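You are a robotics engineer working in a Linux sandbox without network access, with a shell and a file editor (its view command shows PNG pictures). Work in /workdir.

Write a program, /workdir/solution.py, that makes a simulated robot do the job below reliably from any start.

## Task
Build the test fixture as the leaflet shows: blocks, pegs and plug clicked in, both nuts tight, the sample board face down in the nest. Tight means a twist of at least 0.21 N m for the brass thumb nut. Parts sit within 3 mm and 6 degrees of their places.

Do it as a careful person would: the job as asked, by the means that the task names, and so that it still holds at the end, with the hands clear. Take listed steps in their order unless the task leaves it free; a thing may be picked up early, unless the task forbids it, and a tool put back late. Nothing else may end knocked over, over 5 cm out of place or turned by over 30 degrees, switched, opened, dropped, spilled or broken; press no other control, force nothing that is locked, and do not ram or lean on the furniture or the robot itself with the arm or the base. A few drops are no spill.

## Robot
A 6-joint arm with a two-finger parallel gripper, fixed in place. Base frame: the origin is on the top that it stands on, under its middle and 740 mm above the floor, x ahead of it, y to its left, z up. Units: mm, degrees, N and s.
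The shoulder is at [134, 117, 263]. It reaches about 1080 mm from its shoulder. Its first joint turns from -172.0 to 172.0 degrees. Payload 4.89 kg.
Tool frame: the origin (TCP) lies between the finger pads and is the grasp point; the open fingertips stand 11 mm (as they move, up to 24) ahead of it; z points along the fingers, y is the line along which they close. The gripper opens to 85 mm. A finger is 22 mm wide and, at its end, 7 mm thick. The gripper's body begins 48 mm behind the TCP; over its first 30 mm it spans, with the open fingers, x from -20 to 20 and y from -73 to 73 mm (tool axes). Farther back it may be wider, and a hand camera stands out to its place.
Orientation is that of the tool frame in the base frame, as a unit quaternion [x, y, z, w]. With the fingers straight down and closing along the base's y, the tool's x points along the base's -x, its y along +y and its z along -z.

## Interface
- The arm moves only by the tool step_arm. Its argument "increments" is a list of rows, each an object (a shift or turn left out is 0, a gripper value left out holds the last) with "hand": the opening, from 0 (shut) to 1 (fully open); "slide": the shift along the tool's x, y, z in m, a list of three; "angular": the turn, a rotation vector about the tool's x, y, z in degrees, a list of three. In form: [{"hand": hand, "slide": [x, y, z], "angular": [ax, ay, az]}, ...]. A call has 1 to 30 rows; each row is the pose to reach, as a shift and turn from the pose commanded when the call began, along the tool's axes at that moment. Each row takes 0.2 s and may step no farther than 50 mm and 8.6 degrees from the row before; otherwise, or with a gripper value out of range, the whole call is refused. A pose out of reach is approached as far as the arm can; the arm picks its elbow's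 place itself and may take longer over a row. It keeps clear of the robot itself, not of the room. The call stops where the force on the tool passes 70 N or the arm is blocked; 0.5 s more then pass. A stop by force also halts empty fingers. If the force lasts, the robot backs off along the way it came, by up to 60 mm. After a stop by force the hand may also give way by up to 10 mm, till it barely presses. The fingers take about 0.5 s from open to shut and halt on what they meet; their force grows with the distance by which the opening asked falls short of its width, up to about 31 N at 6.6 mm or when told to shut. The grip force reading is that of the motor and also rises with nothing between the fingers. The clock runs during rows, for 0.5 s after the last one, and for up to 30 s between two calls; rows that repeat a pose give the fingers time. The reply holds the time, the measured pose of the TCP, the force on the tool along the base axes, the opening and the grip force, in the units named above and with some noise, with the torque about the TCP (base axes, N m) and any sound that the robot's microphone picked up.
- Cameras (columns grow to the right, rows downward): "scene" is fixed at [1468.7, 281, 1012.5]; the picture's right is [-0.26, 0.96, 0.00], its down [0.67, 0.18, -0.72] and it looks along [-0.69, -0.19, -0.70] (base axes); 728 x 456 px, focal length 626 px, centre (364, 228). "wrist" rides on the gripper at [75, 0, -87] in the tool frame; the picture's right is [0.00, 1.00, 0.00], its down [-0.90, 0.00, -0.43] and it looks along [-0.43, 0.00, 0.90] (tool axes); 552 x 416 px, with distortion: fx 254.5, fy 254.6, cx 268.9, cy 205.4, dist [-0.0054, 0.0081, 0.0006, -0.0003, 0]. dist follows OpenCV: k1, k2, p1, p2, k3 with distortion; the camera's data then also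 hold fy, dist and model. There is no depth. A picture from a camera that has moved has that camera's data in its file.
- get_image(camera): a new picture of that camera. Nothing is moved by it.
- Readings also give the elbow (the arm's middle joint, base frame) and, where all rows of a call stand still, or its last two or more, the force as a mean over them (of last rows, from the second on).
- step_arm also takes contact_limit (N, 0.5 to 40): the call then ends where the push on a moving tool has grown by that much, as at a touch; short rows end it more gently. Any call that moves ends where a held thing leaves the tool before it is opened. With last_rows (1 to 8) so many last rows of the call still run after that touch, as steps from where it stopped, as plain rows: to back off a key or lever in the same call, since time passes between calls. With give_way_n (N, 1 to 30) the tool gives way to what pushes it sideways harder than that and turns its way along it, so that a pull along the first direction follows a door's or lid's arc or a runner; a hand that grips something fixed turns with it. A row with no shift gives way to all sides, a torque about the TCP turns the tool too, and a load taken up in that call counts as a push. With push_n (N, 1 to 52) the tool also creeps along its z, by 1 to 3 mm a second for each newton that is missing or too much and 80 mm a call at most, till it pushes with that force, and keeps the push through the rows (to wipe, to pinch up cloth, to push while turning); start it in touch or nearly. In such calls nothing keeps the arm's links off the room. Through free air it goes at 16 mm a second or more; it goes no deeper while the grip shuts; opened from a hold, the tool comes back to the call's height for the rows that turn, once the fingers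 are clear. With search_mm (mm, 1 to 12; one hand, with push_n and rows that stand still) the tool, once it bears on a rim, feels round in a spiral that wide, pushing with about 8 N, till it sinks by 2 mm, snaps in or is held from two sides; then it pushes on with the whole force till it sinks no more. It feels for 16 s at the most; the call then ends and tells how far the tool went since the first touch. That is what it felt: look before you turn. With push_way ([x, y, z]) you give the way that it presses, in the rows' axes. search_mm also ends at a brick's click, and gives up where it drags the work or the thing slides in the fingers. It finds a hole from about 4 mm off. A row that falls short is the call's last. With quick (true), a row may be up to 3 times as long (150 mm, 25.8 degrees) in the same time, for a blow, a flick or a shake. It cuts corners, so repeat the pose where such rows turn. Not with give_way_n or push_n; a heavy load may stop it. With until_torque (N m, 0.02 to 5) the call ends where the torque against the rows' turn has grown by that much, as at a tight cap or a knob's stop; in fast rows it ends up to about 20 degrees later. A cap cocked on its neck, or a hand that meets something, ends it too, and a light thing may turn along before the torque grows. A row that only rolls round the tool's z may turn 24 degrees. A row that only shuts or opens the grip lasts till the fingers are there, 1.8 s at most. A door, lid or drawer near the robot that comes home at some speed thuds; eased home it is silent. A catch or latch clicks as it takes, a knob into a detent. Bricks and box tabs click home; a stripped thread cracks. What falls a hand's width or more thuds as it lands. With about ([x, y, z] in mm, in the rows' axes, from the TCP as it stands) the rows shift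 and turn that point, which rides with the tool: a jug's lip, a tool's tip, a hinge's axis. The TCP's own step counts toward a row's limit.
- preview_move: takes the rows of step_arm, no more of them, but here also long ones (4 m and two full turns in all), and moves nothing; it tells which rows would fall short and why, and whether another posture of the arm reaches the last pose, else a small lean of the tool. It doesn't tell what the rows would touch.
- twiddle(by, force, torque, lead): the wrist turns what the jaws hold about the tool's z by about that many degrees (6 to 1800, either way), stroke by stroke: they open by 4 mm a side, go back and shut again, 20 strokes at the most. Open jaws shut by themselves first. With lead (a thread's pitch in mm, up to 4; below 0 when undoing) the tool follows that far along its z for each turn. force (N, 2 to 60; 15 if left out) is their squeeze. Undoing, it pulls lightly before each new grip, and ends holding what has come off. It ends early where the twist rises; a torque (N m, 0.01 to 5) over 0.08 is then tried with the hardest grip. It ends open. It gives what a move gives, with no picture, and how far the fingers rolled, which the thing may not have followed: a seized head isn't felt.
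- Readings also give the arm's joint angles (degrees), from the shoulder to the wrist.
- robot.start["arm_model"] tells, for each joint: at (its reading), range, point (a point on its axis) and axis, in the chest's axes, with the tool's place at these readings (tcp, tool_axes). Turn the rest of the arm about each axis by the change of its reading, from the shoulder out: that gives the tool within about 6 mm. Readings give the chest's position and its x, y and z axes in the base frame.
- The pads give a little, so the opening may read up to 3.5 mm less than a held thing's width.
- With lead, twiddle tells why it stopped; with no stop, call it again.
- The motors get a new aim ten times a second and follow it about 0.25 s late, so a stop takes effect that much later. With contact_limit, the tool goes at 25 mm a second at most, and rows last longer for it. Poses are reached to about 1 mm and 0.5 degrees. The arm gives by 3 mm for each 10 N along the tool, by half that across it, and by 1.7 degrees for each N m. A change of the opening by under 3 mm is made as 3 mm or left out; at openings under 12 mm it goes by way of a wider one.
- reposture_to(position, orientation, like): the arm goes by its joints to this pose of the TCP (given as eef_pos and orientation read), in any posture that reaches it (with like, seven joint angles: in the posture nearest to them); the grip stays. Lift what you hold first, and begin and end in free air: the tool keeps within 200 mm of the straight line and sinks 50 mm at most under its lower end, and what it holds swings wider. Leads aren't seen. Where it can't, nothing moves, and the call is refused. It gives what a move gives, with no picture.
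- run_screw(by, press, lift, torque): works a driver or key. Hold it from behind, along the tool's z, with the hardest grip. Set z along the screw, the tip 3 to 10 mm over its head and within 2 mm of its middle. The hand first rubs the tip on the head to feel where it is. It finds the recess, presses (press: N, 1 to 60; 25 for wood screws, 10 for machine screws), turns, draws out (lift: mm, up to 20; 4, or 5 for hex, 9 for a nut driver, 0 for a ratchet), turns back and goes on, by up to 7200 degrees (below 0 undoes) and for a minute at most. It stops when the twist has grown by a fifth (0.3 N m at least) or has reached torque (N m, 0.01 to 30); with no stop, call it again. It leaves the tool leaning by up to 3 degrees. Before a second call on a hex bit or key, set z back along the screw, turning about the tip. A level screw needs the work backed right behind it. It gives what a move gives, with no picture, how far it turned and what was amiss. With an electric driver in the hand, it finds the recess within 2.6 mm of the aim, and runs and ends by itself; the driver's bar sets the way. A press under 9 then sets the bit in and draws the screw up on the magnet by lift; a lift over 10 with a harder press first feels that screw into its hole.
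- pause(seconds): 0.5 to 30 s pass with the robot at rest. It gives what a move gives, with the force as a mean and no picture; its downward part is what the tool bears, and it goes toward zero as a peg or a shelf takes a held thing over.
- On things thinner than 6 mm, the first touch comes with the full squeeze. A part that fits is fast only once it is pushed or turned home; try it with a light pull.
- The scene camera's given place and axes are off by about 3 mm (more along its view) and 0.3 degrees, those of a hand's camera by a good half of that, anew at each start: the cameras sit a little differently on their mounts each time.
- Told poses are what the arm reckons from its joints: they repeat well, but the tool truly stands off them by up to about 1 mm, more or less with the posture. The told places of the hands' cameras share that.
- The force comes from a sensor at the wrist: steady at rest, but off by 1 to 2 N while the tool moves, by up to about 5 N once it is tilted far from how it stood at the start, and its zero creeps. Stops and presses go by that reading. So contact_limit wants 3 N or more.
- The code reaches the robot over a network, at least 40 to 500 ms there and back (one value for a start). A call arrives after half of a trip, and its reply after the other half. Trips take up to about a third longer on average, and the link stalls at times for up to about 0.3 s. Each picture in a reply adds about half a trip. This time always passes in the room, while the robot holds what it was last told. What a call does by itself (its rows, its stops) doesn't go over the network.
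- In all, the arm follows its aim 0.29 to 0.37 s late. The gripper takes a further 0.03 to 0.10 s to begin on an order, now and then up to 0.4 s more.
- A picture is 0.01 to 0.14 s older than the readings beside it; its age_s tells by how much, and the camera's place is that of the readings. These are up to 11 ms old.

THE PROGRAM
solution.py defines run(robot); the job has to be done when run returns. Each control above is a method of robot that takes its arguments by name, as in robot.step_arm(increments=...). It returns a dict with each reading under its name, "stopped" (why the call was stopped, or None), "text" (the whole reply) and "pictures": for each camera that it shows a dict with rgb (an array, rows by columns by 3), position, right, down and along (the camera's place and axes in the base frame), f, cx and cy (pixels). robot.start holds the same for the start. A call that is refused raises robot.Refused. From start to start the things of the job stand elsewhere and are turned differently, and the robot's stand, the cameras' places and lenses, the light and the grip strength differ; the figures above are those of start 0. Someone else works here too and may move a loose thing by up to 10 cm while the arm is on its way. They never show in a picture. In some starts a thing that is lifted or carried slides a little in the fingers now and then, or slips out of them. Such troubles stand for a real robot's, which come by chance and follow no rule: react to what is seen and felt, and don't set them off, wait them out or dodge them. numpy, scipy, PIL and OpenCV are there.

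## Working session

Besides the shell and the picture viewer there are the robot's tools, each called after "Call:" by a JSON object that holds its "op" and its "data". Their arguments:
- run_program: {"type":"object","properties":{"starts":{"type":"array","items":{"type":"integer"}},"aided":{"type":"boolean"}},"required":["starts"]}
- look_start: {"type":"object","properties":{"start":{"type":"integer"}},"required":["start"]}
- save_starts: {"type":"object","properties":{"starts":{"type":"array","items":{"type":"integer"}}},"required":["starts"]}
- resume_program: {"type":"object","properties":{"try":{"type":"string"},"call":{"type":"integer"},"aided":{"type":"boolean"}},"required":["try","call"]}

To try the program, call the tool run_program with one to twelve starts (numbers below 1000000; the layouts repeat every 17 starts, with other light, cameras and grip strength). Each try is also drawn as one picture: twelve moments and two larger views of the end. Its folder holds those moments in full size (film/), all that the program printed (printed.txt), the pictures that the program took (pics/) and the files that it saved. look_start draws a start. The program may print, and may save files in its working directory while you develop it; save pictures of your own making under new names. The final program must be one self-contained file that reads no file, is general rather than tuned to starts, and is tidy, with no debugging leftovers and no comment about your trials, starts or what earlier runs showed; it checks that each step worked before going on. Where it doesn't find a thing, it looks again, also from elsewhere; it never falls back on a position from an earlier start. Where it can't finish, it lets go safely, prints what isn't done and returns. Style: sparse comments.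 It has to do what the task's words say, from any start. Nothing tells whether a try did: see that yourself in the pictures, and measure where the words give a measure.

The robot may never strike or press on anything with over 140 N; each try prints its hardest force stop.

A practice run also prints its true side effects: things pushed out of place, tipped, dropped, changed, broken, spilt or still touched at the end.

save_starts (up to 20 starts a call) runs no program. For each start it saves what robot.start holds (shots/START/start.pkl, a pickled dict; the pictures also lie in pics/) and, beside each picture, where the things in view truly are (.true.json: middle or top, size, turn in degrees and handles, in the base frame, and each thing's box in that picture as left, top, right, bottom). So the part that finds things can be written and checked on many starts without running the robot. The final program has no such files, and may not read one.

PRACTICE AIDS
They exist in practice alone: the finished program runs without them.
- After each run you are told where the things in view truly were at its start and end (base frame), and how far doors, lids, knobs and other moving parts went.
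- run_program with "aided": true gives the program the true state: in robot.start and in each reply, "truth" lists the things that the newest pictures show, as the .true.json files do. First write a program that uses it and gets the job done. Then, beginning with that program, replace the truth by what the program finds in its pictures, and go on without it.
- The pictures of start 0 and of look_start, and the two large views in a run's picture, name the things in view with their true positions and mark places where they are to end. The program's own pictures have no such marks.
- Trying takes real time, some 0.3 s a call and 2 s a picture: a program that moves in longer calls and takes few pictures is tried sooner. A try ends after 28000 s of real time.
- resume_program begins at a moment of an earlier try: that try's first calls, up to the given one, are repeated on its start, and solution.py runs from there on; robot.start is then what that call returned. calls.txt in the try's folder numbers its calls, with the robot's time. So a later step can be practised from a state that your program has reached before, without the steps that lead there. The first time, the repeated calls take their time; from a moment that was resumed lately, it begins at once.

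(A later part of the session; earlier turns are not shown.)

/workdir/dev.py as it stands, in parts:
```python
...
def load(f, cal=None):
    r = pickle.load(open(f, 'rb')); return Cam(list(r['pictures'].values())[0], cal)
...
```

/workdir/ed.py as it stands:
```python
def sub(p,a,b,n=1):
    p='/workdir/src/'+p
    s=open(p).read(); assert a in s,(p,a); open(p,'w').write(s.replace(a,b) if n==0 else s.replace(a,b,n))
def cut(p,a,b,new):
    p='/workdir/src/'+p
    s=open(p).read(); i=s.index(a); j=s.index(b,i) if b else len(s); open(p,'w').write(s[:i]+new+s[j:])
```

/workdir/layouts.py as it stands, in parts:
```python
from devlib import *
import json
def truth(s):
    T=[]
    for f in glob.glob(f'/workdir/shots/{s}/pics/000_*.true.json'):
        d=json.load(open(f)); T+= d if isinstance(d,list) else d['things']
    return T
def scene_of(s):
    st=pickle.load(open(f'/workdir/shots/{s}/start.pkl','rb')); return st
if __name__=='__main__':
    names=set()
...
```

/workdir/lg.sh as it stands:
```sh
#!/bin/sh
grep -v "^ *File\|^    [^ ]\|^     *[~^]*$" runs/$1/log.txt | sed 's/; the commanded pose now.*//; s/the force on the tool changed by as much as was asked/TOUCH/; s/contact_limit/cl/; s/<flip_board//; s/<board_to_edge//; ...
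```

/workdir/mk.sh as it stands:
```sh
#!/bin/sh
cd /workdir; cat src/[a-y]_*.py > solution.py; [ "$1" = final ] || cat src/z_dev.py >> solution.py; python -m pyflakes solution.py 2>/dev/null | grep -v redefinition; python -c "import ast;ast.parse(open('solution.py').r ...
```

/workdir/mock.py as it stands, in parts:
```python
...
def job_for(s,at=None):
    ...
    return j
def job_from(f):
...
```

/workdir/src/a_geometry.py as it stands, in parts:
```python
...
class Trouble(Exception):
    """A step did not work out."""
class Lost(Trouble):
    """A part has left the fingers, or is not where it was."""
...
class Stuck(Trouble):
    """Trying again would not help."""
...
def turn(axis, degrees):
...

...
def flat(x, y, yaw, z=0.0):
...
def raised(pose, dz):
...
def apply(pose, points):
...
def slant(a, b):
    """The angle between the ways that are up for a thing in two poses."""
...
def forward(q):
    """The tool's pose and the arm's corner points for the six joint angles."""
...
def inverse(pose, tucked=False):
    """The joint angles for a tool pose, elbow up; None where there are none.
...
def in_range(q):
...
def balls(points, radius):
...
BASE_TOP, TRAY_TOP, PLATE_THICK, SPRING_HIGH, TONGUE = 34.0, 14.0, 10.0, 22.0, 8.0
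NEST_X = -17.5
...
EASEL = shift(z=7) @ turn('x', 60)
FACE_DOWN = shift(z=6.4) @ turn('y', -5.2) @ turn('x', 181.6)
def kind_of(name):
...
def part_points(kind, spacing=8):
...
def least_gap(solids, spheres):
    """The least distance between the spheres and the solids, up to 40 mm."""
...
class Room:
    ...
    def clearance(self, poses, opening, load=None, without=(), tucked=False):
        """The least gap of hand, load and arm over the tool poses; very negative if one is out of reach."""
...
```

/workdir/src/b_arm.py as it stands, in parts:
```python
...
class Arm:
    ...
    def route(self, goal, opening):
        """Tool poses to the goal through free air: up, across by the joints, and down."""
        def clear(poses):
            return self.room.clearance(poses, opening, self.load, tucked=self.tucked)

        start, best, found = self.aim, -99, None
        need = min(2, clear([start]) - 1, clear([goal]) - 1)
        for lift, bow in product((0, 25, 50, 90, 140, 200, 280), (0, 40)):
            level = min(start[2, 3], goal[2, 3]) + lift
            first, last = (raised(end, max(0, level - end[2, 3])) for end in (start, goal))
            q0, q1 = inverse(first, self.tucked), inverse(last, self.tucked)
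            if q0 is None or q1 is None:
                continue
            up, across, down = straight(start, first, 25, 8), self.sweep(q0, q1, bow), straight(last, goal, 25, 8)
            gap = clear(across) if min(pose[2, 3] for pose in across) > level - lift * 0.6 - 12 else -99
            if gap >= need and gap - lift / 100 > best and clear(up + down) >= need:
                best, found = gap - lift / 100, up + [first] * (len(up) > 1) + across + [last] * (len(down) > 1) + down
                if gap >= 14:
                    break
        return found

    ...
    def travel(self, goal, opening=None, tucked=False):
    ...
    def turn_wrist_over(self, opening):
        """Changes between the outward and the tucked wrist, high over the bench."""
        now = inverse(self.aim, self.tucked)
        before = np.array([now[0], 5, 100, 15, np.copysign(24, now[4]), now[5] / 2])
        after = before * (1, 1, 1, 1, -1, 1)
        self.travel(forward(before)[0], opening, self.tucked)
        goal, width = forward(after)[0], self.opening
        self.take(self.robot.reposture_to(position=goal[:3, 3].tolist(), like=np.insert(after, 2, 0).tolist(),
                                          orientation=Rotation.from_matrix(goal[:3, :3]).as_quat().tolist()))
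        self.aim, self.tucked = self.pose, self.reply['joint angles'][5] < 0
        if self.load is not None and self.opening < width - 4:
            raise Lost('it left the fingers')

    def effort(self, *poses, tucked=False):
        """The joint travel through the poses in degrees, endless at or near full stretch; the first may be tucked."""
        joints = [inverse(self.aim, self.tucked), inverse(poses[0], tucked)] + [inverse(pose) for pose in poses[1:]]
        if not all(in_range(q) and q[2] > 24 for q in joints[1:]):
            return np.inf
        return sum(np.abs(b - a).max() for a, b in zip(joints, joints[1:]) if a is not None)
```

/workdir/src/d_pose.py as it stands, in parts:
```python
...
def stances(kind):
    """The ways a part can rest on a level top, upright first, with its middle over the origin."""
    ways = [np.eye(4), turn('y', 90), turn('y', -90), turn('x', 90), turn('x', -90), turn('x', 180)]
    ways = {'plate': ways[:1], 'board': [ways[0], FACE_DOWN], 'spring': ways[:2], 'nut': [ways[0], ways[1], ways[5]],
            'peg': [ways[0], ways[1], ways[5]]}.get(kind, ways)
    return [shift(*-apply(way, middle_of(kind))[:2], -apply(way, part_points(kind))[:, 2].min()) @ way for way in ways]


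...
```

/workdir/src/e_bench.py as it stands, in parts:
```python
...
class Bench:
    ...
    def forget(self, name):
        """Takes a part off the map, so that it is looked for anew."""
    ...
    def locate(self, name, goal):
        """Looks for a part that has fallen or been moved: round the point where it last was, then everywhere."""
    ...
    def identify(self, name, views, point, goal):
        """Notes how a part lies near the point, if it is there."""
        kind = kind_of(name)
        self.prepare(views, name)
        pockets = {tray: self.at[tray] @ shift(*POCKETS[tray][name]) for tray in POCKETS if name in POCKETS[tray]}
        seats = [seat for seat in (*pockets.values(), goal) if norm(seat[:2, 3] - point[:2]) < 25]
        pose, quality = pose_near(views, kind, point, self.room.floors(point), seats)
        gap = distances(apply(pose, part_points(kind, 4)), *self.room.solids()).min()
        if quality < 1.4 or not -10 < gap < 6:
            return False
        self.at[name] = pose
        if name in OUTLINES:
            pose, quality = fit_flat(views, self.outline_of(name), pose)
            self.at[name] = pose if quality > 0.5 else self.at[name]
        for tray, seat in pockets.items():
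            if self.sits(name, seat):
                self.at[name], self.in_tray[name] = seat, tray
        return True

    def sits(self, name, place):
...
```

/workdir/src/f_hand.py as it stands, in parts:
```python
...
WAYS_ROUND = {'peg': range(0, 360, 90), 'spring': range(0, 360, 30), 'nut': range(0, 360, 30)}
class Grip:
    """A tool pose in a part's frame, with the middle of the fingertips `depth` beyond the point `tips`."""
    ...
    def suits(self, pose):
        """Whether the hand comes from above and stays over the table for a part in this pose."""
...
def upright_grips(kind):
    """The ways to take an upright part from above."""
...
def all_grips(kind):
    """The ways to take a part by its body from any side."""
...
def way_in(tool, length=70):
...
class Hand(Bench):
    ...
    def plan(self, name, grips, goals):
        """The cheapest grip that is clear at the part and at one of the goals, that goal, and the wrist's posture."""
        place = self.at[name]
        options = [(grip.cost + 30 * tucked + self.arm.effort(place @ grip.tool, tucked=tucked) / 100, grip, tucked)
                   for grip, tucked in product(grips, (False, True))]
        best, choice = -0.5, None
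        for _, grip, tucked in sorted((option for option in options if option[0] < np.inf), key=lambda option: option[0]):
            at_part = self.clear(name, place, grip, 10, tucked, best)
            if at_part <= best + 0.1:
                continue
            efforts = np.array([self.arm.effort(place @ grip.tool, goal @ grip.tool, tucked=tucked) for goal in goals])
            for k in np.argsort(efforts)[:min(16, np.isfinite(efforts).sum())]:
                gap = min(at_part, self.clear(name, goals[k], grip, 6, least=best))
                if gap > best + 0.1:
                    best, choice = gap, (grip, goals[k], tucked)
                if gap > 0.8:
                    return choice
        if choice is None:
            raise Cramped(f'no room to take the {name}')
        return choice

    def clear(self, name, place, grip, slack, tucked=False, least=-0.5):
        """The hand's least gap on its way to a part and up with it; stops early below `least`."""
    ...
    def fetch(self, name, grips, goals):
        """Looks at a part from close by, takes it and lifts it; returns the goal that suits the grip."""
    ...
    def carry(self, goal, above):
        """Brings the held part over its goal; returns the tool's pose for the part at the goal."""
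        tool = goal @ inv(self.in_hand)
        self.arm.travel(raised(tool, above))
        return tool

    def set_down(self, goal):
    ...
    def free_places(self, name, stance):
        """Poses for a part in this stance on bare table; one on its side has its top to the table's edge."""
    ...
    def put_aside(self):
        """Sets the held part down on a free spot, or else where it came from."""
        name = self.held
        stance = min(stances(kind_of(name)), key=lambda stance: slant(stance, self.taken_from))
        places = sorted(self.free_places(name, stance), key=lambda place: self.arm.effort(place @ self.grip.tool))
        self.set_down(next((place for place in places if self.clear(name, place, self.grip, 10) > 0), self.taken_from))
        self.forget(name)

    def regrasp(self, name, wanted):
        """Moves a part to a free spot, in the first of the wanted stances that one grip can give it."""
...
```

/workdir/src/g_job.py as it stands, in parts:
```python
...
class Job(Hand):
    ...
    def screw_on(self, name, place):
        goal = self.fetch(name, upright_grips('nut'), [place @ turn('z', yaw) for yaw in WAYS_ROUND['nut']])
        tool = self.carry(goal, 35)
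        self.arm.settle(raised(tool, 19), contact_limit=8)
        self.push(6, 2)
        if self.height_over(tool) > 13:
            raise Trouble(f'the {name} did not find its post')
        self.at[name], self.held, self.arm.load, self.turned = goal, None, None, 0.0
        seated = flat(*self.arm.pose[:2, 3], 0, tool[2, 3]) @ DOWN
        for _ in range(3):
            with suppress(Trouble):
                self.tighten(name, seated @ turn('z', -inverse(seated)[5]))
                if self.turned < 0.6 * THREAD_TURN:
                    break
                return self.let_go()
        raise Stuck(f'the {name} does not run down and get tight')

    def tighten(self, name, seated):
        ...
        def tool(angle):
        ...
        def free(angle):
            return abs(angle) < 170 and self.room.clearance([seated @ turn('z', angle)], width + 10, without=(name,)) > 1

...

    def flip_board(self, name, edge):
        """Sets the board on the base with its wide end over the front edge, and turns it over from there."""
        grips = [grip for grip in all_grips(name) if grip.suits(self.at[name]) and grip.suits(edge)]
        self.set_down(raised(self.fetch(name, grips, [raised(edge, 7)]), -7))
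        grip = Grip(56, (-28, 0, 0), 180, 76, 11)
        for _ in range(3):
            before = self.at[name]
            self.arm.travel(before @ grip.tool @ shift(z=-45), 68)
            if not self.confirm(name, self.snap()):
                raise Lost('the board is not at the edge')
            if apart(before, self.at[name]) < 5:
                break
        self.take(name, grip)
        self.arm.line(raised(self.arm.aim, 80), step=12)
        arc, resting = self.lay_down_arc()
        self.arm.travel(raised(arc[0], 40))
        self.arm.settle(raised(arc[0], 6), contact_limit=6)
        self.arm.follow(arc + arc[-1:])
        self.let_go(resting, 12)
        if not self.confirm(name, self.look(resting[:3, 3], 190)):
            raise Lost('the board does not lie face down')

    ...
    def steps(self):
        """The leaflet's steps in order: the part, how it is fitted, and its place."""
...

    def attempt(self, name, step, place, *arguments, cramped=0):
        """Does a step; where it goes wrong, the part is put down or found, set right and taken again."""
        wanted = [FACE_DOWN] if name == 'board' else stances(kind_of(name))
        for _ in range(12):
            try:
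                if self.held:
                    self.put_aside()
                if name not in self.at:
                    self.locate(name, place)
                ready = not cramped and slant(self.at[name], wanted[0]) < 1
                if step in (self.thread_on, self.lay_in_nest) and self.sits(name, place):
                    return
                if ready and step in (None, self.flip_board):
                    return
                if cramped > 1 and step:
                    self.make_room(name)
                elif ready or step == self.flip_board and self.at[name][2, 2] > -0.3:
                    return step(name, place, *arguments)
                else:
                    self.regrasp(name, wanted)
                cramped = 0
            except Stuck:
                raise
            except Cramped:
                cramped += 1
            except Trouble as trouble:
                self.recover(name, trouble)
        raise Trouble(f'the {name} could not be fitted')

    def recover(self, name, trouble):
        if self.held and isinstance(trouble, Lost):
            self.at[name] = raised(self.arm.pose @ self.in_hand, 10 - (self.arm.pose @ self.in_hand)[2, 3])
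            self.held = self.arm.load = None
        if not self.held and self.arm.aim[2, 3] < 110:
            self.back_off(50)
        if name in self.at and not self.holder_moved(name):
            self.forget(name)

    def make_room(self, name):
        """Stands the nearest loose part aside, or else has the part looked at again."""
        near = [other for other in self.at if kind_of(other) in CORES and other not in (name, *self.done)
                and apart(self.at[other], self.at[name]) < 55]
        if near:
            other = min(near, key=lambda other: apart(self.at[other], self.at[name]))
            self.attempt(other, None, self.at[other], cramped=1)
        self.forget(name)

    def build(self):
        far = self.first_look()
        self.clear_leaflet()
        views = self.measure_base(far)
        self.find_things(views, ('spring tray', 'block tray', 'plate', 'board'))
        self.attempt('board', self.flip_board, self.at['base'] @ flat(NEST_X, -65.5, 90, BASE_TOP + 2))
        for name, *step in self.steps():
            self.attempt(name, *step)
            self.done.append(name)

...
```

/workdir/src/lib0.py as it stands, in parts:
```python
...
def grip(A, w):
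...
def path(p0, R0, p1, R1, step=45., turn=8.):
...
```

```bash
cd /workdir && ./lg.sh 032_start110 230 | awk '/POSE blue/{f=1} f{print; n++} n>34{exit}' | grep -v "no place to look" | sed 's/ tq \[[^]]*\]//'; ./lg.sh 032_start109 200 | grep -B12 "was not gripped" | sed 's/ tq \[[^]]*\]//'; grep -c tucked runs/0{29,30,32}_*/log.txt | grep -v ":0"
```

```text
POSE blue 3 q2.26 [ 330. -523.   51.] tilt 0 err [-0.1 -0.7  0. ] true tilt 0 57s
      plan blue 98 w44 cost 4.5 lean 0->0 goal tilt 0  17.4s
103 t319 travel<fetch<click_in 9  [329.8,-526.9,136.3] F [-0.3,0.2,1.5] o 56.2 g 0.1 
104 PIC 026_fetch_ 
      climb confirm<fetch<click_in blue q1.74 [-0.5  0.3  0.   0.   0.   0.1]
105 t321 take<fetch 2  [329.9,-526.9,98.1] F [-0.1,-0.1,0.7] o 53.3 g 0.1 
106 t323 settle<take<fetch 4 {'cl': 8} [329.9,-527.6,65.9] F [-0.4,-0.2,0.9] o 53.3 g 0.0 
107 t325 grasp<take<fetch<click_in 3  [329.9,-527.7,66.0] F [-0.1,0.2,1.3] o 43.9 g 26.8 
108 t328 fetch<click_in 9  [330.0,-527.4,136.4] F [0.1,0.9,0.2] o 43.9 g 27.5 
109 t330 travel<carry<click_in 5  [320.3,-480.5,87.9] F [0.7,0.4,1.1] o 43.9 g 26.4 
110 PIC 027_click_in_blue HELD blue off(tool) [ 0.48 -0.27 -0.1 ] tilt 0/0 yaw 90.0/-90
111 t332 settle<click_in 3 {'cl': 10} [320.2,-480.5,72.8] F [-0.7,0.4,1.1] o 43.9 g 26.5 
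112 t349 push<click_in 3 {'push_n': 30,'search_mm': 3} [322.4,-480.3,65.6] F [1.0,0.3,1.9] o 43.9 g 27.0 the tool went since the first touch: [2.2,0.4,-2.9]; stopped in row 3: it sank and bears again,or is held
113 t351 click_in 5  [322.2,-480.2,90.7] F [-0.1,-0.2,0.1] o 43.9 g 27.0 
114 t352 travel<carry<click_in 4  [320.1,-480.8,87.4] F [-0.5,0.7,0.7] o 43.9 g 26.2 
115 PIC 028_click_in_blue HELD blue off(tool) [ 0.76 -0.25  0.4 ] tilt 1/1 yaw 90.0/-90
116 t354 settle<click_in 3 {'cl': 10} [320.0,-480.8,72.6] F [-0.5,-0.1,1.0] o 43.9 g 26.8 
117 t355 settle<click_in 2  [320.1,-480.7,72.6] F [0.4,0.2,0.3] o 43.9 g 26.9 
118 t372 push<click_in 3 {'push_n': 36,'search_mm': 5} [319.6,-480.4,67.9] F [0.7,2.1,9.2] o 43.9 g 26.7 the tool went since the first touch: [-0.7,0.1,-1.0]
119 t374 click_in 5  [318.7,-479.7,89.2] F [-0.1,1.3,-0.5] o 43.9 g 26.9 
120 t376 travel<carry<click_in 4  [320.1,-479.8,84.0] F [0.2,0.2,0.9] o 43.9 g 25.8 
121 PIC 029_click_in_blue HELD blue off(tool) [ 0.56 -0.13  0.08] tilt 1/1 yaw 90.0/-90
122 t377 settle<click_in 2 {'cl': 10} [320.0,-480.9,73.6] F [-0.2,0.9,0.4] o 43.9 g 26.7 
123 t395 push<click_in 3 {'push_n': 42,'search_mm': 7} [322.3,-480.1,65.7] F [-9.2,1.3,10.6] o 44.3 g 26.5 the tool went since the first touch: [2.5,0.9,-3.3]
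124 t396 click_in 5  [324.6,-478.7,87.0] F [0.3,0.1,-0.5] o 44.3 g 27.2 
TROUBLE Trouble ('the blue did not click in',) click_in
125 t400 travel<carry<set_down<put_aside 14  [257.6,-677.3,62.0] F [-0.1,0.9,-0.1] o 44.3 g 26.6 
126 PIC 030_set_down_blue HELD blue off(tool) [-0.17 -0.09 -0.98] tilt 3/0 yaw 60.0/-120
127 t402 set_down<put_aside 4 {'cl': 6} [257.6,-677.6,42.1] F [-1.2,-0.1,0.5] o 44.3 g 26.9 
128 t404 set_down<put_aside 9 {'cl': 4} [258.0,-678.0,31.6] F [-0.4,-0.4,0.4] o 44.3 g 26.3 stopped in row 8: TOUCH
129 t405 so<let_go<set_down<put_aside 1  [258.0,-678.0,31.5] F [-0.7,-0.3,0.2] o 54.0 g 0.2 
130 t407 back_off<let_go<set_down<put_aside 6  [257.7,-677.7,101.5] F [0.1,0.8,-0.3] o 54.0 g 0.1 
131 t411 travel<look<look_round<locate 14  [275.5,-672.4,130.2] F [-0.4,-1.3,-0.4] o 0.0 g 20.0 
132 PIC 031_look_ 
133 t418 travel<look<look_round<locate 28  [258.4,-676.7,149.0] F [0.0,1.4,-0.4] o 0.0 g 20.2 
FORCED nothing: turned 2242 twist 0.50
238 t617 so<let_go<screw_on 1  [431.7,-21.4,95.0] F [-0.2,0.3,-1.0] o 37.1 g 0.0 
239 t619 back_off<let_go<screw_on 6  [431.5,-21.4,165.2] F [-0.4,0.5,-1.2] o 37.1 g 0.0 
      plan nut 2 12 w28 cost 0.0 lean 0->0 goal tilt 0  0.2s
240 t625 travel<fetch<screw_on 22  [825.8,307.3,110.2] F [0.3,0.0,0.0] o 40.6 g 0.1 
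241 PIC 038_fetch_ 
      fit fit_flat<confirm<fetch<screw_on [-0.19  0.21  0.04] 0.93
      climb confirm<fetch<screw_on nut q3.20 [ 0.8  0.2  0.   0.   0.  -2.4]
242 t628 take<fetch 2  [826.3,307.5,72.4] F [0.5,0.1,-0.5] o 37.1 g 0.1 
243 t630 settle<take<fetch 4 {'cl': 8} [823.3,311.1,41.2] F [0.2,0.5,-0.5] o 37.1 g 0.0 
244 t632 grasp<take<fetch<screw_on 3  [823.3,311.1,41.2] F [0.5,0.2,-0.8] o 0.0 g 30.3 
245 t633 so<take<fetch<screw_on 1  [823.3,311.1,41.2] F [0.1,-0.1,-0.3] o 37.8 g 0.1 
TROUBLE Lost ('the nut 2 was not gripped',) take<fetch<screw_on
runs/030_start19/log.txt:1
runs/030_start20/log.txt:2
runs/032_start103/log.txt:1
```

```bash
cd /workdir && export OMP_NUM_THREADS=1 OPENBLAS_NUM_THREADS=1 && grep -h "plan " runs/0{27,29,32}_*/log.txt | awk '{t=$NF; sub(/s/,"",t); if (t+0>2.5) print}' | sort | head -30; ./lg.sh 032_start111 200 | grep -B3 -A14 "plan peg 1" | sed 's/ tq \[[^]]*\]//'
```

```text
      plan blue 98 w44 cost 4.5 lean 0->0 goal tilt 0  17.4s
      plan board 40 w56 cost -1.5 lean 10->5 goal tilt 180  2.8s
      plan board 40 w56 cost -1.5 lean 10->5 goal tilt 180  3.3s
      plan board 40 w56 cost -1.5 lean 10->5 goal tilt 180  3.3s
      plan board 40 w56 cost -1.5 lean 10->5 goal tilt 180  4.0s
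      plan board 40 w56 cost -1.5 lean 10->5 goal tilt 180  4.1s
      plan board 40 w56 cost -1.5 lean 10->5 goal tilt 180  5.5s
      plan peg 1 140 w14 cost 10.4 lean 8->8 goal tilt 0  4.6s
      plan peg 1 196 w14 cost 16.0 lean 16->16 goal tilt 0  32.8s
      plan peg 1 196 w14 cost 4.5 lean 0->0 goal tilt 0  2.9s
      plan peg 1 196 w14 cost 4.5 lean 0->0 goal tilt 0  2.9s
      plan peg 1 196 w14 cost 4.5 lean 0->0 goal tilt 0  3.7s
      plan peg 1 196 w14 cost 4.5 lean 0->0 goal tilt 0  3.7s
      plan peg 1 196 w14 cost 4.5 lean 0->0 goal tilt 0  4.0s
      plan peg 1 196 w14 cost 4.5 lean 0->0 goal tilt 0  4.1s
      plan peg 1 196 w14 cost 4.5 lean 0->0 goal tilt 0  4.1s
      plan peg 1 196 w14 cost 4.5 lean 0->0 goal tilt 0  4.5s
      plan peg 1 196 w14 cost 4.5 lean 0->0 goal tilt 0  4.8s
      plan peg 1 196 w14 cost 4.5 lean 0->0 goal tilt 0  4.8s
      plan peg 1 196 w14 cost 4.5 lean 0->0 goal tilt 0  6.2s
      plan peg 1 196 w14 cost 4.5 lean 0->0 goal tilt 0  6.3s
      plan peg 1 196 w14 cost 4.5 lean 0->0 goal tilt 0  6.5s
      plan peg 1 196 w14 cost 4.5 lean 0->0 goal tilt 0  8.9s
      plan peg 1 196 w14 cost 4.5 lean 0->0 goal tilt 0  9.2s
      plan peg 1 196 w14 cost 4.5 lean 0->0 goal tilt 0  9.5s
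      plan peg 2 196 w14 cost 4.5 lean 0->0 goal tilt 0  3.1s
      plan peg 2 196 w14 cost 4.5 lean 0->0 goal tilt 0  3.1s
      plan peg 2 196 w14 cost 4.5 lean 0->0 goal tilt 0  3.3s
      plan peg 2 196 w14 cost 4.5 lean 0->0 goal tilt 0  3.3s
      plan peg 2 196 w14 cost 4.5 lean 0->0 goal tilt 0  3.6s
FORCED nothing: turned 2302 twist 0.36
351 t748 so<let_go<screw_on 1  [473.7,162.4,94.7] F [0.1,-1.3,-0.9] o 37.7 g 0.1 
352 t750 back_off<let_go<screw_on 6  [473.4,162.3,164.2] F [-0.1,-1.6,-1.7] o 37.7 g 0.0 
      plan peg 1 196 w14 cost 16.0 lean 16->16 goal tilt 0  32.8s
353 t767 travel<fetch<click_in 11  [685.5,169.0,110.9] F [-0.2,0.6,-1.2] o 25.5 g 0.0 
354 PIC 039_fetch_ 
      fit fit_flat<confirm<fetch<click_in [-0.2   0.37 -0.07] 1.00
      climb confirm<fetch<click_in peg q2.47 [-0.1 -0.   0.   0.   0.  -1.6]
355 t769 take<fetch 2  [693.0,176.2,73.9] F [0.5,-0.4,-1.4] o 25.5 g 0.0 
356 t771 settle<take<fetch 4 {'cl': 8} [699.6,182.4,42.9] F [0.8,-0.7,-0.7] o 25.5 g 0.0 
357 t772 settle<take<fetch 2  [700.0,180.2,42.9] F [0.4,-0.3,-1.3] o 25.5 g 0.0 
358 t773 settle<take<fetch 2  [700.9,181.5,42.9] F [0.9,-0.6,-1.2] o 25.5 g 0.2 
359 t774 settle<take<fetch 2  [699.9,181.4,41.8] F [0.5,-0.9,-0.9] o 25.5 g 0.1 
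360 t776 grasp<take<fetch<click_in 3  [699.9,181.3,41.9] F [0.6,-0.5,-1.1] o 14.0 g 26.9 
361 t779 fetch<click_in 9  [699.7,181.4,112.0] F [0.9,0.6,-1.8] o 14.0 g 26.7 
362 t786 travel<carry<click_in 28  [409.8,79.7,122.8] F [-0.2,-2.0,-0.6] o 14.0 g 26.8 
363 t787 travel<carry<click_in 2  [410.0,79.8,123.0] F [-0.6,-1.9,-1.0] o 14.0 g 26.2 
364 PIC 040_click_in_peg1 HELD peg 1 off(tool) [0.02 0.26 0.15] tilt 1/0 yaw -135.0/-135
```

```bash
cd /workdir && export OMP_NUM_THREADS=1 OPENBLAS_NUM_THREADS=1 && cat > t27.py <<'E'
from mock import *
j=job_from('runs/032_start111/039_*.pkl')
place=[s for s in j.steps() if s[0]=='peg 1'][0][2]
goals=[place@turn('z',y) for y in WAYS_ROUND['peg']]
for g in upright_grips('peg'):
    if g.cost in (4.5,16):
        print(g.cost,g.tool[:3,3].round(1),'%.2f'%j.clear('peg 1',j.at['peg 1'],g,10),['%.2f'%j.clear('peg 1',G,g,6) for G in goals])
print({k:v[:3,3].round() for k,v in j.at.items()})
E
python t27.py
```

```text
16 [ 6.7  0.  28.4] 3.00 ['1.85', '2.00', '-2.15', '-2.15']
16 [-6.7  0.  28.4] 3.00 ['-2.15', '-2.15', '1.85', '2.00']
4.5 [ 4.5  0.  26.3] 3.00 ['-0.51', '0.60', '-2.16', '-2.16']
4.5 [-4.5  0.  26.3] 3.00 ['-2.16', '-2.16', '-0.51', '0.60']
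16 [ 0.   6.7 28.4] 3.00 ['2.00', '-2.15', '-2.15', '1.85']
16 [-0.  -6.7 28.4] 3.00 ['-2.15', '1.85', '2.00', '-2.15']
4.5 [ 0.   4.5 26.3] 3.00 ['0.60', '-2.16', '-2.16', '-0.51']
4.5 [-0.  -4.5 26.3] 3.00 ['-2.16', '-0.51', '0.60', '-2.16']
16 [-6.7  0.  28.4] 3.00 ['-2.15', '-2.15', '1.85', '2.00']
16 [ 6.7 -0.  28.4] 3.00 ['1.85', '2.00', '-2.15', '-2.15']
4.5 [-4.5  0.  26.3] 3.00 ['-2.16', '-2.16', '-0.51', '0.60']
4.5 [ 4.5 -0.  26.3] 3.00 ['-0.51', '0.60', '-2.16', '-2.16']
16 [-0.  -6.7 28.4] 3.00 ['-2.15', '1.85', '2.00', '-2.15']
16 [ 0.   6.7 28.4] 3.00 ['2.00', '-2.15', '-2.15', '1.85']
4.5 [-0.  -4.5 26.3] 3.00 ['-2.16', '-0.51', '0.60', '-2.16']
4.5 [ 0.   4.5 26.3] 3.00 ['0.60', '-2.16', '-2.16', '-0.51']
{'stand': array([0., 0., 0.]), 'column': array([0., 0., 0.]), 'table': array([0., 0., 0.]), 'base': array([466.,  82.,   0.]), 'leaflet': array([363., 297.,   7.]), 'spring tray': array([755., 259.,   0.]), 'peg 1': array([706., 185.,  14.]), 'peg 2': array([736., 211.,  14.]), 'peg 3': array([767., 236.,  14.]), 'peg 4': array([798., 262.,  14.]), 'block tray': array([ 299., -225.,    0.]), 'plug': array([ 315., -190.,   14.]), 'rest': array([274., -44.,   0.]), 'board': array([555., -12.,   6.]), 'red': array([433.,  49.,  34.]), 'yellow': array([445.,  61.,  34.]), 'blue': array([457.,  73.,  34.]), 'coupler': array([479.,  84.,  34.]), 'spring 1': array([432., -22.,  34.]), 'spring 2': array([361.,  48.,  34.]), 'spring 3': array([545.,  91.,  34.]), 'spring 4': array([474., 162.,  34.]), 'plate': array([453.,  70.,  56.]), 'nut 1': array([432., -22.,  66.]), 'nut 2': array([474., 162.,  66.])}
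```

```bash
cd /workdir && export OMP_NUM_THREADS=1 OPENBLAS_NUM_THREADS=1 && grep -H "tucked" runs/0{2[3-9],3?}_*/log.txt | cut -c1-150; grep -n "effort(\|inverse(\|tucked" src/[e-g]_*.py | cut -c1-190
```

```text
runs/023_start0/log.txt:    grip, goal, tucked = self.plan(name, grips, goals)
runs/028_start3/log.txt:      plan spring 4 14 w15 cost 1.0 lean 30->60 goal tilt 0 tucked 1.0s
runs/030_start19/log.txt:      plan yellow 98 w44 cost 1.5 lean 0->0 goal tilt 0 tucked 0.4s
runs/030_start20/log.txt:      plan board 286 w56 cost 10.0 lean 0->0 goal tilt 0 tucked 5.7s
runs/030_start20/log.txt:      plan board 286 w56 cost 10.0 lean 0->0 goal tilt 0 tucked 2.6s
runs/032_start103/log.txt:      plan nut 2 12 w28 cost 0.0 lean 0->0 goal tilt 0 tucked 0.2s
src/e_bench.py:31:            options.append((10 * abs(tilt) + self.arm.effort(goal), goal))
src/e_bench.py:65:            if goal is not None and shoulder_gap(leaflet, inverse(goal)[:1]) > 8:
src/f_hand.py:72:        options = [(grip.cost + 30 * tucked + self.arm.effort(place @ grip.tool, tucked=tucked) / 100, grip, tucked)
src/f_hand.py:73:                   for grip, tucked in product(grips, (False, True))]
src/f_hand.py:75:        for _, grip, tucked in sorted((option for option in options if option[0] < np.inf), key=lambda option: option[0]):
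src/f_hand.py:76:            at_part = self.clear(name, place, grip, 10, tucked, best)
src/f_hand.py:79:            efforts = np.array([self.arm.effort(place @ grip.tool, goal @ grip.tool, tucked=tucked) for goal in goals])
src/f_hand.py:83:                    best, choice = gap, (grip, goals[k], tucked)
src/f_hand.py:90:    def clear(self, name, place, grip, slack, tucked=False, least=-0.5):
src/f_hand.py:93:        gap = self.room.clearance([tool], grip.width + slack, None, (name,), tucked)
src/f_hand.py:96:        return min(gap, self.room.clearance(way_in(tool)[1:], grip.width + slack, None, (name,), tucked),
src/f_hand.py:97:                   self.room.clearance([tool, raised(tool, 70)], grip.width, None, (name,), tucked))
src/f_hand.py:102:            grip, goal, tucked = self.plan(name, grips, goals)
src/f_hand.py:104:            self.arm.travel(way_in(before @ grip.tool)[-1], grip.width + 12, tucked)
src/f_hand.py:107:            if apart(before, self.at[name]) < 8 and self.clear(name, self.at[name], grip, 10, tucked) > -0.5:
src/f_hand.py:171:        places = sorted(self.free_places(name, stance), key=lambda place: self.arm.effort(place @ self.grip.tool))
src/g_job.py:74:                self.tighten(name, seated @ turn('z', -inverse(seated)[5]))
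src/g_job.py:89:        low = high = roll = inverse(self.arm.aim)[5]
src/g_job.py:109:            before, roll = roll, inverse(self.arm.aim)[5]
src/g_job.py:153:            options.append((self.arm.effort(first, arc[-1]) / 20 + abs(x) / 30 + abs(y + 125) / 5, arc, resting))
src/g_job.py:191:        grips = [(abs(tilt) + self.arm.effort(place @ hold, goal @ hold) / 100, hold)
```

```bash
cd /workdir && export OMP_NUM_THREADS=1 OPENBLAS_NUM_THREADS=1 && python - <<'E'
from ed import *
cut('b_arm.py',"    def effort(self","\n\n\n" if False else None,'''    def joints(self, pose):
        return inverse(pose, self.tucked)

    def effort(self, *poses, tucked=False):
        """The joint travel through the poses in degrees, endless at or near full stretch."""
        joints = [self.joints(self.aim)] + [inverse(pose, tucked) for pose in poses]
        if not all(in_range(q) and q[2] > 24 for q in joints[1:]):
            return np.inf
        return sum(np.abs(b - a).max() for a, b in zip(joints, joints[1:]) if a is not None)
''')
sub('b_arm.py',"q0, q1 = inverse(first, self.tucked), inverse(last, self.tucked)","q0, q1 = self.joints(first), self.joints(last)")
sub('b_arm.py',"now = inverse(self.aim, self.tucked)","now = self.joints(self.aim)")
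sub('b_arm.py','''"""Changes between the outward and the tucked wrist, high over the bench."""''','''"""Changes between the outward and the tucked wrist, high over the bench and with an empty hand."""''')
sub('b_arm.py',"goal, width = forward(after)[0], self.opening","goal = forward(after)[0]")
sub('b_arm.py','''        if self.load is not None and self.opening < width - 4:
            raise Lost('it left the fingers')

    def joints''','''
    def joints''')
sub('f_hand.py',"self.clear(name, goals[k], grip, 6, least=best))","self.clear(name, goals[k], grip, 6, tucked, best))")
sub('f_hand.py',"def clear(self, name, place, grip, slack, tucked=False, least=-0.5):","def clear(self, name, place, grip, slack, tucked, least=-0.5):")
sub('f_hand.py',"[tool, raised(tool, 70)], grip.width, None","[tool, raised(tool, 70)], grip.width - 2, None")
sub('f_hand.py',"self.arm.travel(raised(tool, above))","self.arm.travel(raised(tool, above), tucked=self.arm.tucked)")
cut('f_hand.py',"        name = self.held\n        stance = min(","        self.forget(name)\n\n    def regrasp",'''        name, grip, tucked = self.held, self.grip, self.arm.tucked
        stance = min(stances(kind_of(name)), key=lambda stance: slant(stance, self.taken_from))
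        places = sorted(self.free_places(name, stance), key=lambda place: self.arm.effort(place @ grip.tool, tucked=tucked))
        self.set_down(next((place for place in places if self.clear(name, place, grip, 10, tucked) > 0), self.taken_from))
''')
sub('g_job.py',"-inverse(seated)[5]","-self.arm.joints(seated)[5]")
sub('g_job.py',"inverse(self.arm.aim)[5]","self.arm.joints(self.arm.aim)[5]",0)
sub('g_job.py','''            return abs(angle) < 170 and self.room.clearance([seated @ turn('z', angle)], width + 10, without=(name,)) > 1''','''            gap = self.room.clearance([seated @ turn('z', angle)], width + 10, None, (name,), self.arm.tucked)
            return abs(angle) < 170 and gap > 1''')
E
./mk.sh; cat > t28.py <<'E'
from mock import *
import time
for s in (0,1,3,8):
    j=job_for(s); j.at['leaflet']=j.at['base']@flat(0,260,0)@EASEL; j.at['board0']=None; del j.at['board0']
    out=[]
    for name,step,place,*a in j.steps():
        kind=kind_of(name)
        if kind=='board': continue
        grips=upright_grips(kind); ways=[place@turn('z',y) for y in WAYS_ROUND.get(kind,(0,))]
        t0=time.time(); g,goal,tk=j.plan(name,grips,ways); t=time.time()-t0
        gap=min(j.clear(name,j.at[name],g,10,tk),j.clear(name,goal,g,6,tk))
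        tg=max(j.clear(name,w,h,6,True) for w in ways[:4] for h in grips if h.cost<=max(g.cost,1.5))
        out.append('%s c%.1f g%.1f tk%.1f'%(name.replace(' ',''),g.cost,gap,tg)); j.in_tray.pop(name,None); j.at[name]=goal
    print(s,' | '.join(out))
E
python t28.py
```

```text
0 red c0.0 g1.7 tk1.7 | yellow c1.5 g1.5 tk1.5 | blue c1.5 g1.5 tk1.5 | coupler c0.0 g1.8 tk1.8 | spring1 c0.0 g2.0 tk2.0 | spring2 c0.0 g2.0 tk2.0 | spring3 c0.0 g2.0 tk2.0 | spring4 c0.0 g2.0 tk2.0 | plate c0.0 g12.3 tk12.3 | nut1 c0.0 g3.9 tk3.9 | nut2 c0.0 g3.9 tk3.9 | peg1 c4.5 g1.5 tk1.5 | peg2 c4.5 g1.5 tk1.5 | peg3 c0.0 g1.0 tk2.0 | peg4 c0.0 g1.0 tk2.0 | plug c0.0 g9.8 tk9.8
1 red c0.0 g1.7 tk-1000.0 | yellow c1.5 g1.5 tk1.5 | blue c1.5 g1.5 tk1.5 | coupler c0.0 g1.8 tk1.8 | spring1 c0.0 g2.0 tk-1000.0 | spring2 c0.0 g2.0 tk-1000.0 | spring3 c0.0 g2.0 tk2.0 | spring4 c0.0 g2.0 tk2.0 | plate c0.0 g12.3 tk-1000.0 | nut1 c0.0 g3.9 tk-1000.0 | nut2 c0.0 g3.9 tk3.9 | peg1 c4.5 g1.5 tk-0.5 | peg2 c4.5 g1.5 tk-0.5 | peg3 c0.0 g1.0 tk2.0 | peg4 c0.0 g2.0 tk-1000.0 | plug c0.0 g9.8 tk9.8
3 red c0.0 g1.7 tk1.7 | yellow c1.5 g1.5 tk1.5 | blue c1.5 g1.5 tk1.5 | coupler c0.0 g1.8 tk1.8 | spring1 c0.0 g2.0 tk2.0 | spring2 c0.0 g2.0 tk2.0 | spring3 c0.0 g2.0 tk2.0 | spring4 c0.0 g2.0 tk2.0 | plate c0.0 g12.3 tk12.3 | nut1 c0.0 g3.9 tk3.9 | nut2 c0.0 g3.9 tk3.9 | peg1 c4.5 g1.5 tk1.5 | peg2 c4.5 g1.5 tk1.5 | peg3 c0.0 g1.0 tk2.0 | peg4 c0.0 g1.0 tk2.0 | plug c0.0 g9.8 tk9.8
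8 red c0.0 g1.7 tk-1000.0 | yellow c1.5 g1.5 tk1.5 | blue c1.5 g1.5 tk1.5 | coupler c0.0 g1.8 tk1.8 | spring1 c0.0 g2.0 tk-1000.0 | spring2 c0.0 g2.0 tk-1000.0 | spring3 c0.0 g2.0 tk2.0 | spring4 c0.0 g2.0 tk2.0 | plate c0.0 g12.3 tk-1000.0 | nut1 c0.0 g3.9 tk-1000.0 | nut2 c0.0 g3.9 tk3.9 | peg1 c4.5 g1.5 tk-0.5 | peg2 c4.5 g1.5 tk-0.5 | peg3 c0.0 g1.0 tk2.0 | peg4 c0.0 g2.0 tk-1000.0 | plug c0.0 g9.8 tk9.8
```

```bash
cd /workdir && export OMP_NUM_THREADS=1 OPENBLAS_NUM_THREADS=1 && cat > t29.py <<'E'
from mock import *
grip = Grip(56, (-28, 0, 0), 180, 76, 11)
for s in range(17):
    j=job_for(s); j.at['leaflet']=j.at['base']@flat(0,260,0)@EASEL
    def gap(x,yaw=90):
        e=j.at['base']@flat(x,-65.5,yaw,BASE_TOP+2)
        return '%.0f'%j.room.clearance(way_in(e@grip.tool,45)+[raised(e@grip.tool,40)],68,None,('board',))
    first=[gap(x) for x in (NEST_X,-45,10)]
    for name,step,place,*a in j.steps()[:-1]: j.in_tray.pop(name,None); j.at[name]=place
    print(s,first,[gap(108,y) for y in (90,80,70,60,100,110)],apply(inv(j.at['base']),j.at['spring tray'][:3,3]).round())
E
python t29.py
```

```text
0 ['5', '5', '5'] ['5', '1', '-6', '-11', '5', '2'] [ 290. -133.    0.]
1 ['5', '5', '5'] ['-8', '-2', '-6', '-11', '-8', '-8'] [ 218. -152.    0.]
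2 ['5', '5', '5'] ['5', '1', '-6', '-11', '5', '5'] [ 329. -102.    0.]
3 ['5', '5', '5'] ['5', '1', '-6', '-11', '5', '5'] [ 322. -121.    0.]
4 ['5', '5', '5'] ['5', '1', '-6', '-11', '5', '5'] [ 338. -141.    0.]
5 ['5', '-3', '5'] ['-0', '1', '-6', '-11', '-8', '-8'] [ 245. -145.    0.]
6 ['5', '5', '5'] ['5', '1', '-6', '-11', '5', '5'] [ 361. -102.    0.]
7 ['5', '5', '5'] ['5', '1', '-6', '-11', '5', '5'] [ 331. -114.    0.]
8 ['5', '5', '5'] ['5', '1', '-6', '-11', '0', '-7'] [ 240. -124.    0.]
9 ['5', '5', '5'] ['5', '1', '-6', '-11', '5', '5'] [329. -79.   0.]
10 ['5', '5', '5'] ['5', '1', '-6', '-11', '5', '5'] [ 334. -150.    0.]
11 ['5', '5', '5'] ['-8', '-7', '-6', '-11', '-8', '-8'] [ 213. -147.    0.]
12 ['5', '5', '5'] ['5', '1', '-6', '-11', '5', '5'] [ 362. -109.    0.]
13 ['5', '5', '5'] ['5', '1', '-6', '-11', '5', '5'] [ 312. -132.    0.]
14 ['5', '5', '5'] ['5', '1', '-6', '-11', '5', '5'] [288. -97.   0.]
15 ['5', '5', '5'] ['-6', '-4', '-6', '-11', '-8', '-8'] [ 210. -142.    0.]
16 ['5', '5', '5'] ['5', '1', '-6', '-11', '-8', '-8'] [ 248. -144.    0.]
```

```bash
cd /workdir && export OMP_NUM_THREADS=1 OPENBLAS_NUM_THREADS=1 && python - <<'E'
from ed import *
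cut('g_job.py',"    def flip_board(self, name, edge):","        for _ in range(3):\n            before = self.at[name]",'''    def free_edge(self, grip):
        """A pose for the board on the base, its wide end over the front edge, where the grip can reach it."""
        solids, points = self.room.solids(('base', 'board')), part_points('board')
        for x in (-18, 10, -45, 40, 108):
            edge = self.at['base'] @ flat(x, -65.5, 90, BASE_TOP + 2)
            if (least_gap(solids, balls(np.vstack([apply(raised(edge, dz), points) for dz in (0, 22)]), 0)) > 1
                    and self.room.clearance(way_in(edge @ grip.tool, 45), 68, without=('board',)) > -1):
                return edge
        raise Stuck('no room to turn the board over')

    def flip_board(self, name):
        """Sets the board on the base's edge, takes it from the side and lays it on the table face down."""
        grip = Grip(56, (-28, 0, 0), 180, 76, 11)
        edge = self.free_edge(grip)
        grips = [other for other in all_grips(name) if other.suits(self.at[name]) and other.suits(edge)]
        self.set_down(raised(self.fetch(name, grips, [raised(edge, 7)]), -7))
''')
cut('g_job.py',"    def attempt(self","    def recover",'''    def attempt(self, name, step=None, place=None, *arguments, cramped=0):
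        """Does a step; where it goes wrong, the part is put down or found, set right and taken again.

        Without a step, the part is only brought the right way up.
        """
        wanted = stances(kind_of(name))
        for _ in range(12):
            try:
                if self.held:
                    self.put_aside()
                if name not in self.at:
                    self.locate(name, place)
                if step in (self.thread_on, self.lay_in_nest) and self.sits(name, place):
                    return None
                if not cramped and slant(self.at[name], wanted[0]) < 1:
                    return step and step(name, place, *arguments)
                if cramped > 1 and (step or name == 'board'):
                    self.make_room(name)
                elif name == 'board' and not cramped and self.at[name][2, 2] > -0.3:
                    self.flip_board(name)
                else:
                    self.regrasp(name, wanted)
                cramped = 0
            except Stuck:
                raise
            except Cramped:
                cramped += 1
            except Trouble as trouble:
                self.recover(name, trouble)
        raise Trouble(f'the {name} could not be fitted')

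''')
sub('g_job.py',"self.attempt(other, None, self.at[other], cramped=1)","self.attempt(other, cramped=1)")
sub('g_job.py',"self.attempt('board', self.flip_board, self.at['base'] @ flat(NEST_X, -65.5, 90, BASE_TOP + 2))","self.attempt('board')")
sub('d_pose.py',"'board': [ways[0], FACE_DOWN]","'board': [FACE_DOWN, ways[0]]")
sub('d_pose.py',"upright first,","the wanted one first,")
sub('e_bench.py',"for seat in (*pockets.values(), goal) if norm(","for seat in (*pockets.values(), goal) if seat is not None and norm(")
E
./mk.sh; python - <<'E'
import sys; sys.path.insert(0,'/workdir')
from devlib import *
print(stances('board')[0], FACE_DOWN, slant(stances('board')[0],FACE_DOWN))
E
```

```text
[[ 1.    0.    0.09 -0.29]
 [ 0.   -1.    0.03 -0.24]
 [ 0.09 -0.03 -1.    8.33]
 [ 0.    0.    0.    1.  ]] [[ 1.    0.    0.09  0.  ]
 [ 0.   -1.    0.03  0.  ]
 [ 0.09 -0.03 -1.    6.4 ]
 [ 0.    0.    0.    1.  ]] 0.0
```

```bash
cd /workdir && grep -h "lower_board HELD" runs/0{29,30,32}_*/log.txt | cut -d' ' -f4- | head -24; ./lg.sh 032_start111 200 | tail -32 | head -20 | sed 's/ tq \[[^]]*\]//'; python - <<'E'
import pickle,glob
r=pickle.load(open(sorted(glob.glob('/workdir/runs/032_start111/*fetch_.pkl'))[-1],'rb'))
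print([t for t in r['truth'] if 'board' in t['name']], r['at']['board'].round(2))
E
```

```text
HELD board off(tool) [ 0.37 -0.75 -2.06] tilt 179/180 yaw 135.0/45
HELD board off(tool) [-0.4  -0.68 -1.65] tilt 178/180 yaw 180.0/90
HELD board off(tool) [ 0.94 -0.13 -1.77] tilt 178/180 yaw 135.0/45
HELD board off(tool) [ 0.36 -0.37 -1.41] tilt 179/180 yaw 135.0/45
HELD board off(tool) [ 0.56  0.03 -2.11] tilt 178/179 yaw 135.0/45
HELD board off(tool) [ 0.27  0.23 -1.41] tilt 179/180 yaw 135.0/45
HELD board off(tool) [-1.36  0.52 -1.15] tilt 178/180 yaw 135.0/45
HELD board off(tool) [-0.11  0.12 -1.24] tilt 178/180 yaw 135.0/45
HELD board off(tool) [-0.31 -0.32 -1.84] tilt 179/180 yaw -180.0/90
HELD board off(tool) [-0.67 -0.11 -1.13] tilt 179/180 yaw 135.0/45
HELD board off(tool) [ 0.23  0.18 -1.33] tilt 178/180 yaw 135.0/45
HELD board off(tool) [-0.42  0.09 -1.59] tilt 178/180 yaw 135.0/45
HELD board off(tool) [-0.59  0.52  1.  ] tilt 178/180 yaw 180.0/90
HELD board off(tool) [ 0.01 -0.08 -1.04] tilt 178/180 yaw 135.0/45
HELD board off(tool) [ 1.24 -0.49 -1.69] tilt 178/180 yaw 135.0/45
HELD board off(tool) [-0.06 -0.15 -1.84] tilt 178/180 yaw 135.0/45
HELD board off(tool) [ 0.96 -0.01 -2.08] tilt 178/180 yaw 135.0/45
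HELD board off(tool) [ 0.39 -0.13 -2.  ] tilt 178/180 yaw 135.0/45
HELD board off(tool) [ 0.25  0.33 -0.78] tilt 179/180 yaw 135.0/45
HELD board off(tool) [ 0.53  0.08 -1.58] tilt 178/180 yaw 135.0/45
HELD board off(tool) [-0.13 -0.64 -1.87] tilt 179/180 yaw 135.0/45
HELD board off(tool) [-0.37 -0.8  -1.41] tilt 178/180 yaw 180.0/90
HELD board off(tool) [-0.22  0.95 -0.96] tilt 178/180 yaw 135.0/45
423 PIC 049_fetch_ 
      fit fit_flat<confirm<fetch<lay_in_nest [-0.41 -0.18  0.13] 0.99
      climb confirm<fetch<lay_in_nest board q2.77 [ 0.1  0.1  0.  -0.   0.   0.4]
424 t928 take<fetch 2  [552.7,-23.5,55.5] F [0.5,-1.1,-1.2] o 68.1 g 0.1 
425 t930 settle<take<fetch 4 {'cl': 8} [552.9,-18.0,23.6] F [0.9,-0.7,-0.7] o 68.1 g 0.1 
426 t932 grasp<take<fetch<lay_in_nest 3  [552.9,-18.1,23.8] F [0.9,-1.0,-0.8] o 55.9 g 27.0 
427 t935 fetch<lay_in_nest 9  [553.7,-18.0,94.3] F [0.7,-0.3,-2.1] o 55.9 g 26.1 
428 t938 travel<carry<lower<lay_in_nest 11  [450.2,66.6,128.2] F [-0.2,-1.5,-1.4] o 55.9 g 26.3 
429 PIC 050_lower_board HELD board off(tool) [-0.22  0.95 -0.96] tilt 178/180 yaw 135.0/45
430 t940 lower<lay_in_nest 4 {'cl': 6} [449.9,66.4,113.0] F [0.3,-1.5,-0.6] o 55.9 g 26.4 
431 t941 settle<lower<lay_in_nest 2  [449.9,66.4,113.0] F [0.3,-1.6,-0.7] o 55.9 g 25.9 
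432 t943 lower<lay_in_nest 7 {'cl': 3} [450.4,66.3,100.9] F [-0.3,-1.1,-0.7] o 55.9 g 26.2 stopped in row 6: TOUCH
433 t946 push<lower<lay_in_nest 3 {'push_n': 5,'push_way': [0.08235975938767763,-0.00016786906213154054,0.9966026499330525],'search_mm': 2} [449.6,66.7,91.0] F [0.3,-1.2,0.5] o 55.
434 t947 lower<lay_in_nest 1 {'cl': 3} [449.7,66.7,91.0] F [0.5,-1.7,0.2] o 55.9 g 26.8 stopped in row 1: TOUCH
435 t948 so<let_go<lower<lay_in_nest 1  [449.7,66.7,90.9] F [0.5,-1.6,-0.3] o 64.0 g 0.0 
436 t950 back_off<let_go<lower<lay_in_nest 6  [444.7,62.2,160.8] F [-0.3,-1.0,-2.1] o 64.0 g 0.0 
437 PIC 051_lower_ 
      fit fit_flat<confirm<lower<lay_in_nest [0.67 2.15 3.03] 0.62
      climb confirm<lower<lay_in_nest board q2.10 [ 0.6  0.3  0.  -0.   0.  -0.9]
438 PIC 052_return_leaflet_ 
[{'name': 'sample board', 'centre': [555.0, -11.0, 5.0], 'size': [56.0, 84.0, 10.0], 'yaw': 163.0, 'tilt': 174, 'foot_top_z': [-5.0, 15.0]}] [[ 2.9000e-01  9.6000e-01 -0.0000e+00  5.5493e+02]
 [ 9.5000e-01 -2.9000e-01  9.0000e-02 -1.1550e+01]
 [ 9.0000e-02 -3.0000e-02 -1.0000e+00  6.4000e+00]
 [ 0.0000e+00  0.0000e+00  0.0000e+00  1.0000e+00]]
```

```bash
cd /workdir && ./mk.sh && sed -i "s/^        self.attempt('board')$/        pass/; s/grip.cost + 30 \* tucked/grip.cost - 30 * tucked * (name in ('blue', 'spring 1', 'plate', 'nut 1', 'nut 2', 'peg 1', 'peg 3'))/" solution.py && grep -c "30 \* tucked \*" solution.py
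```

```text
1
```

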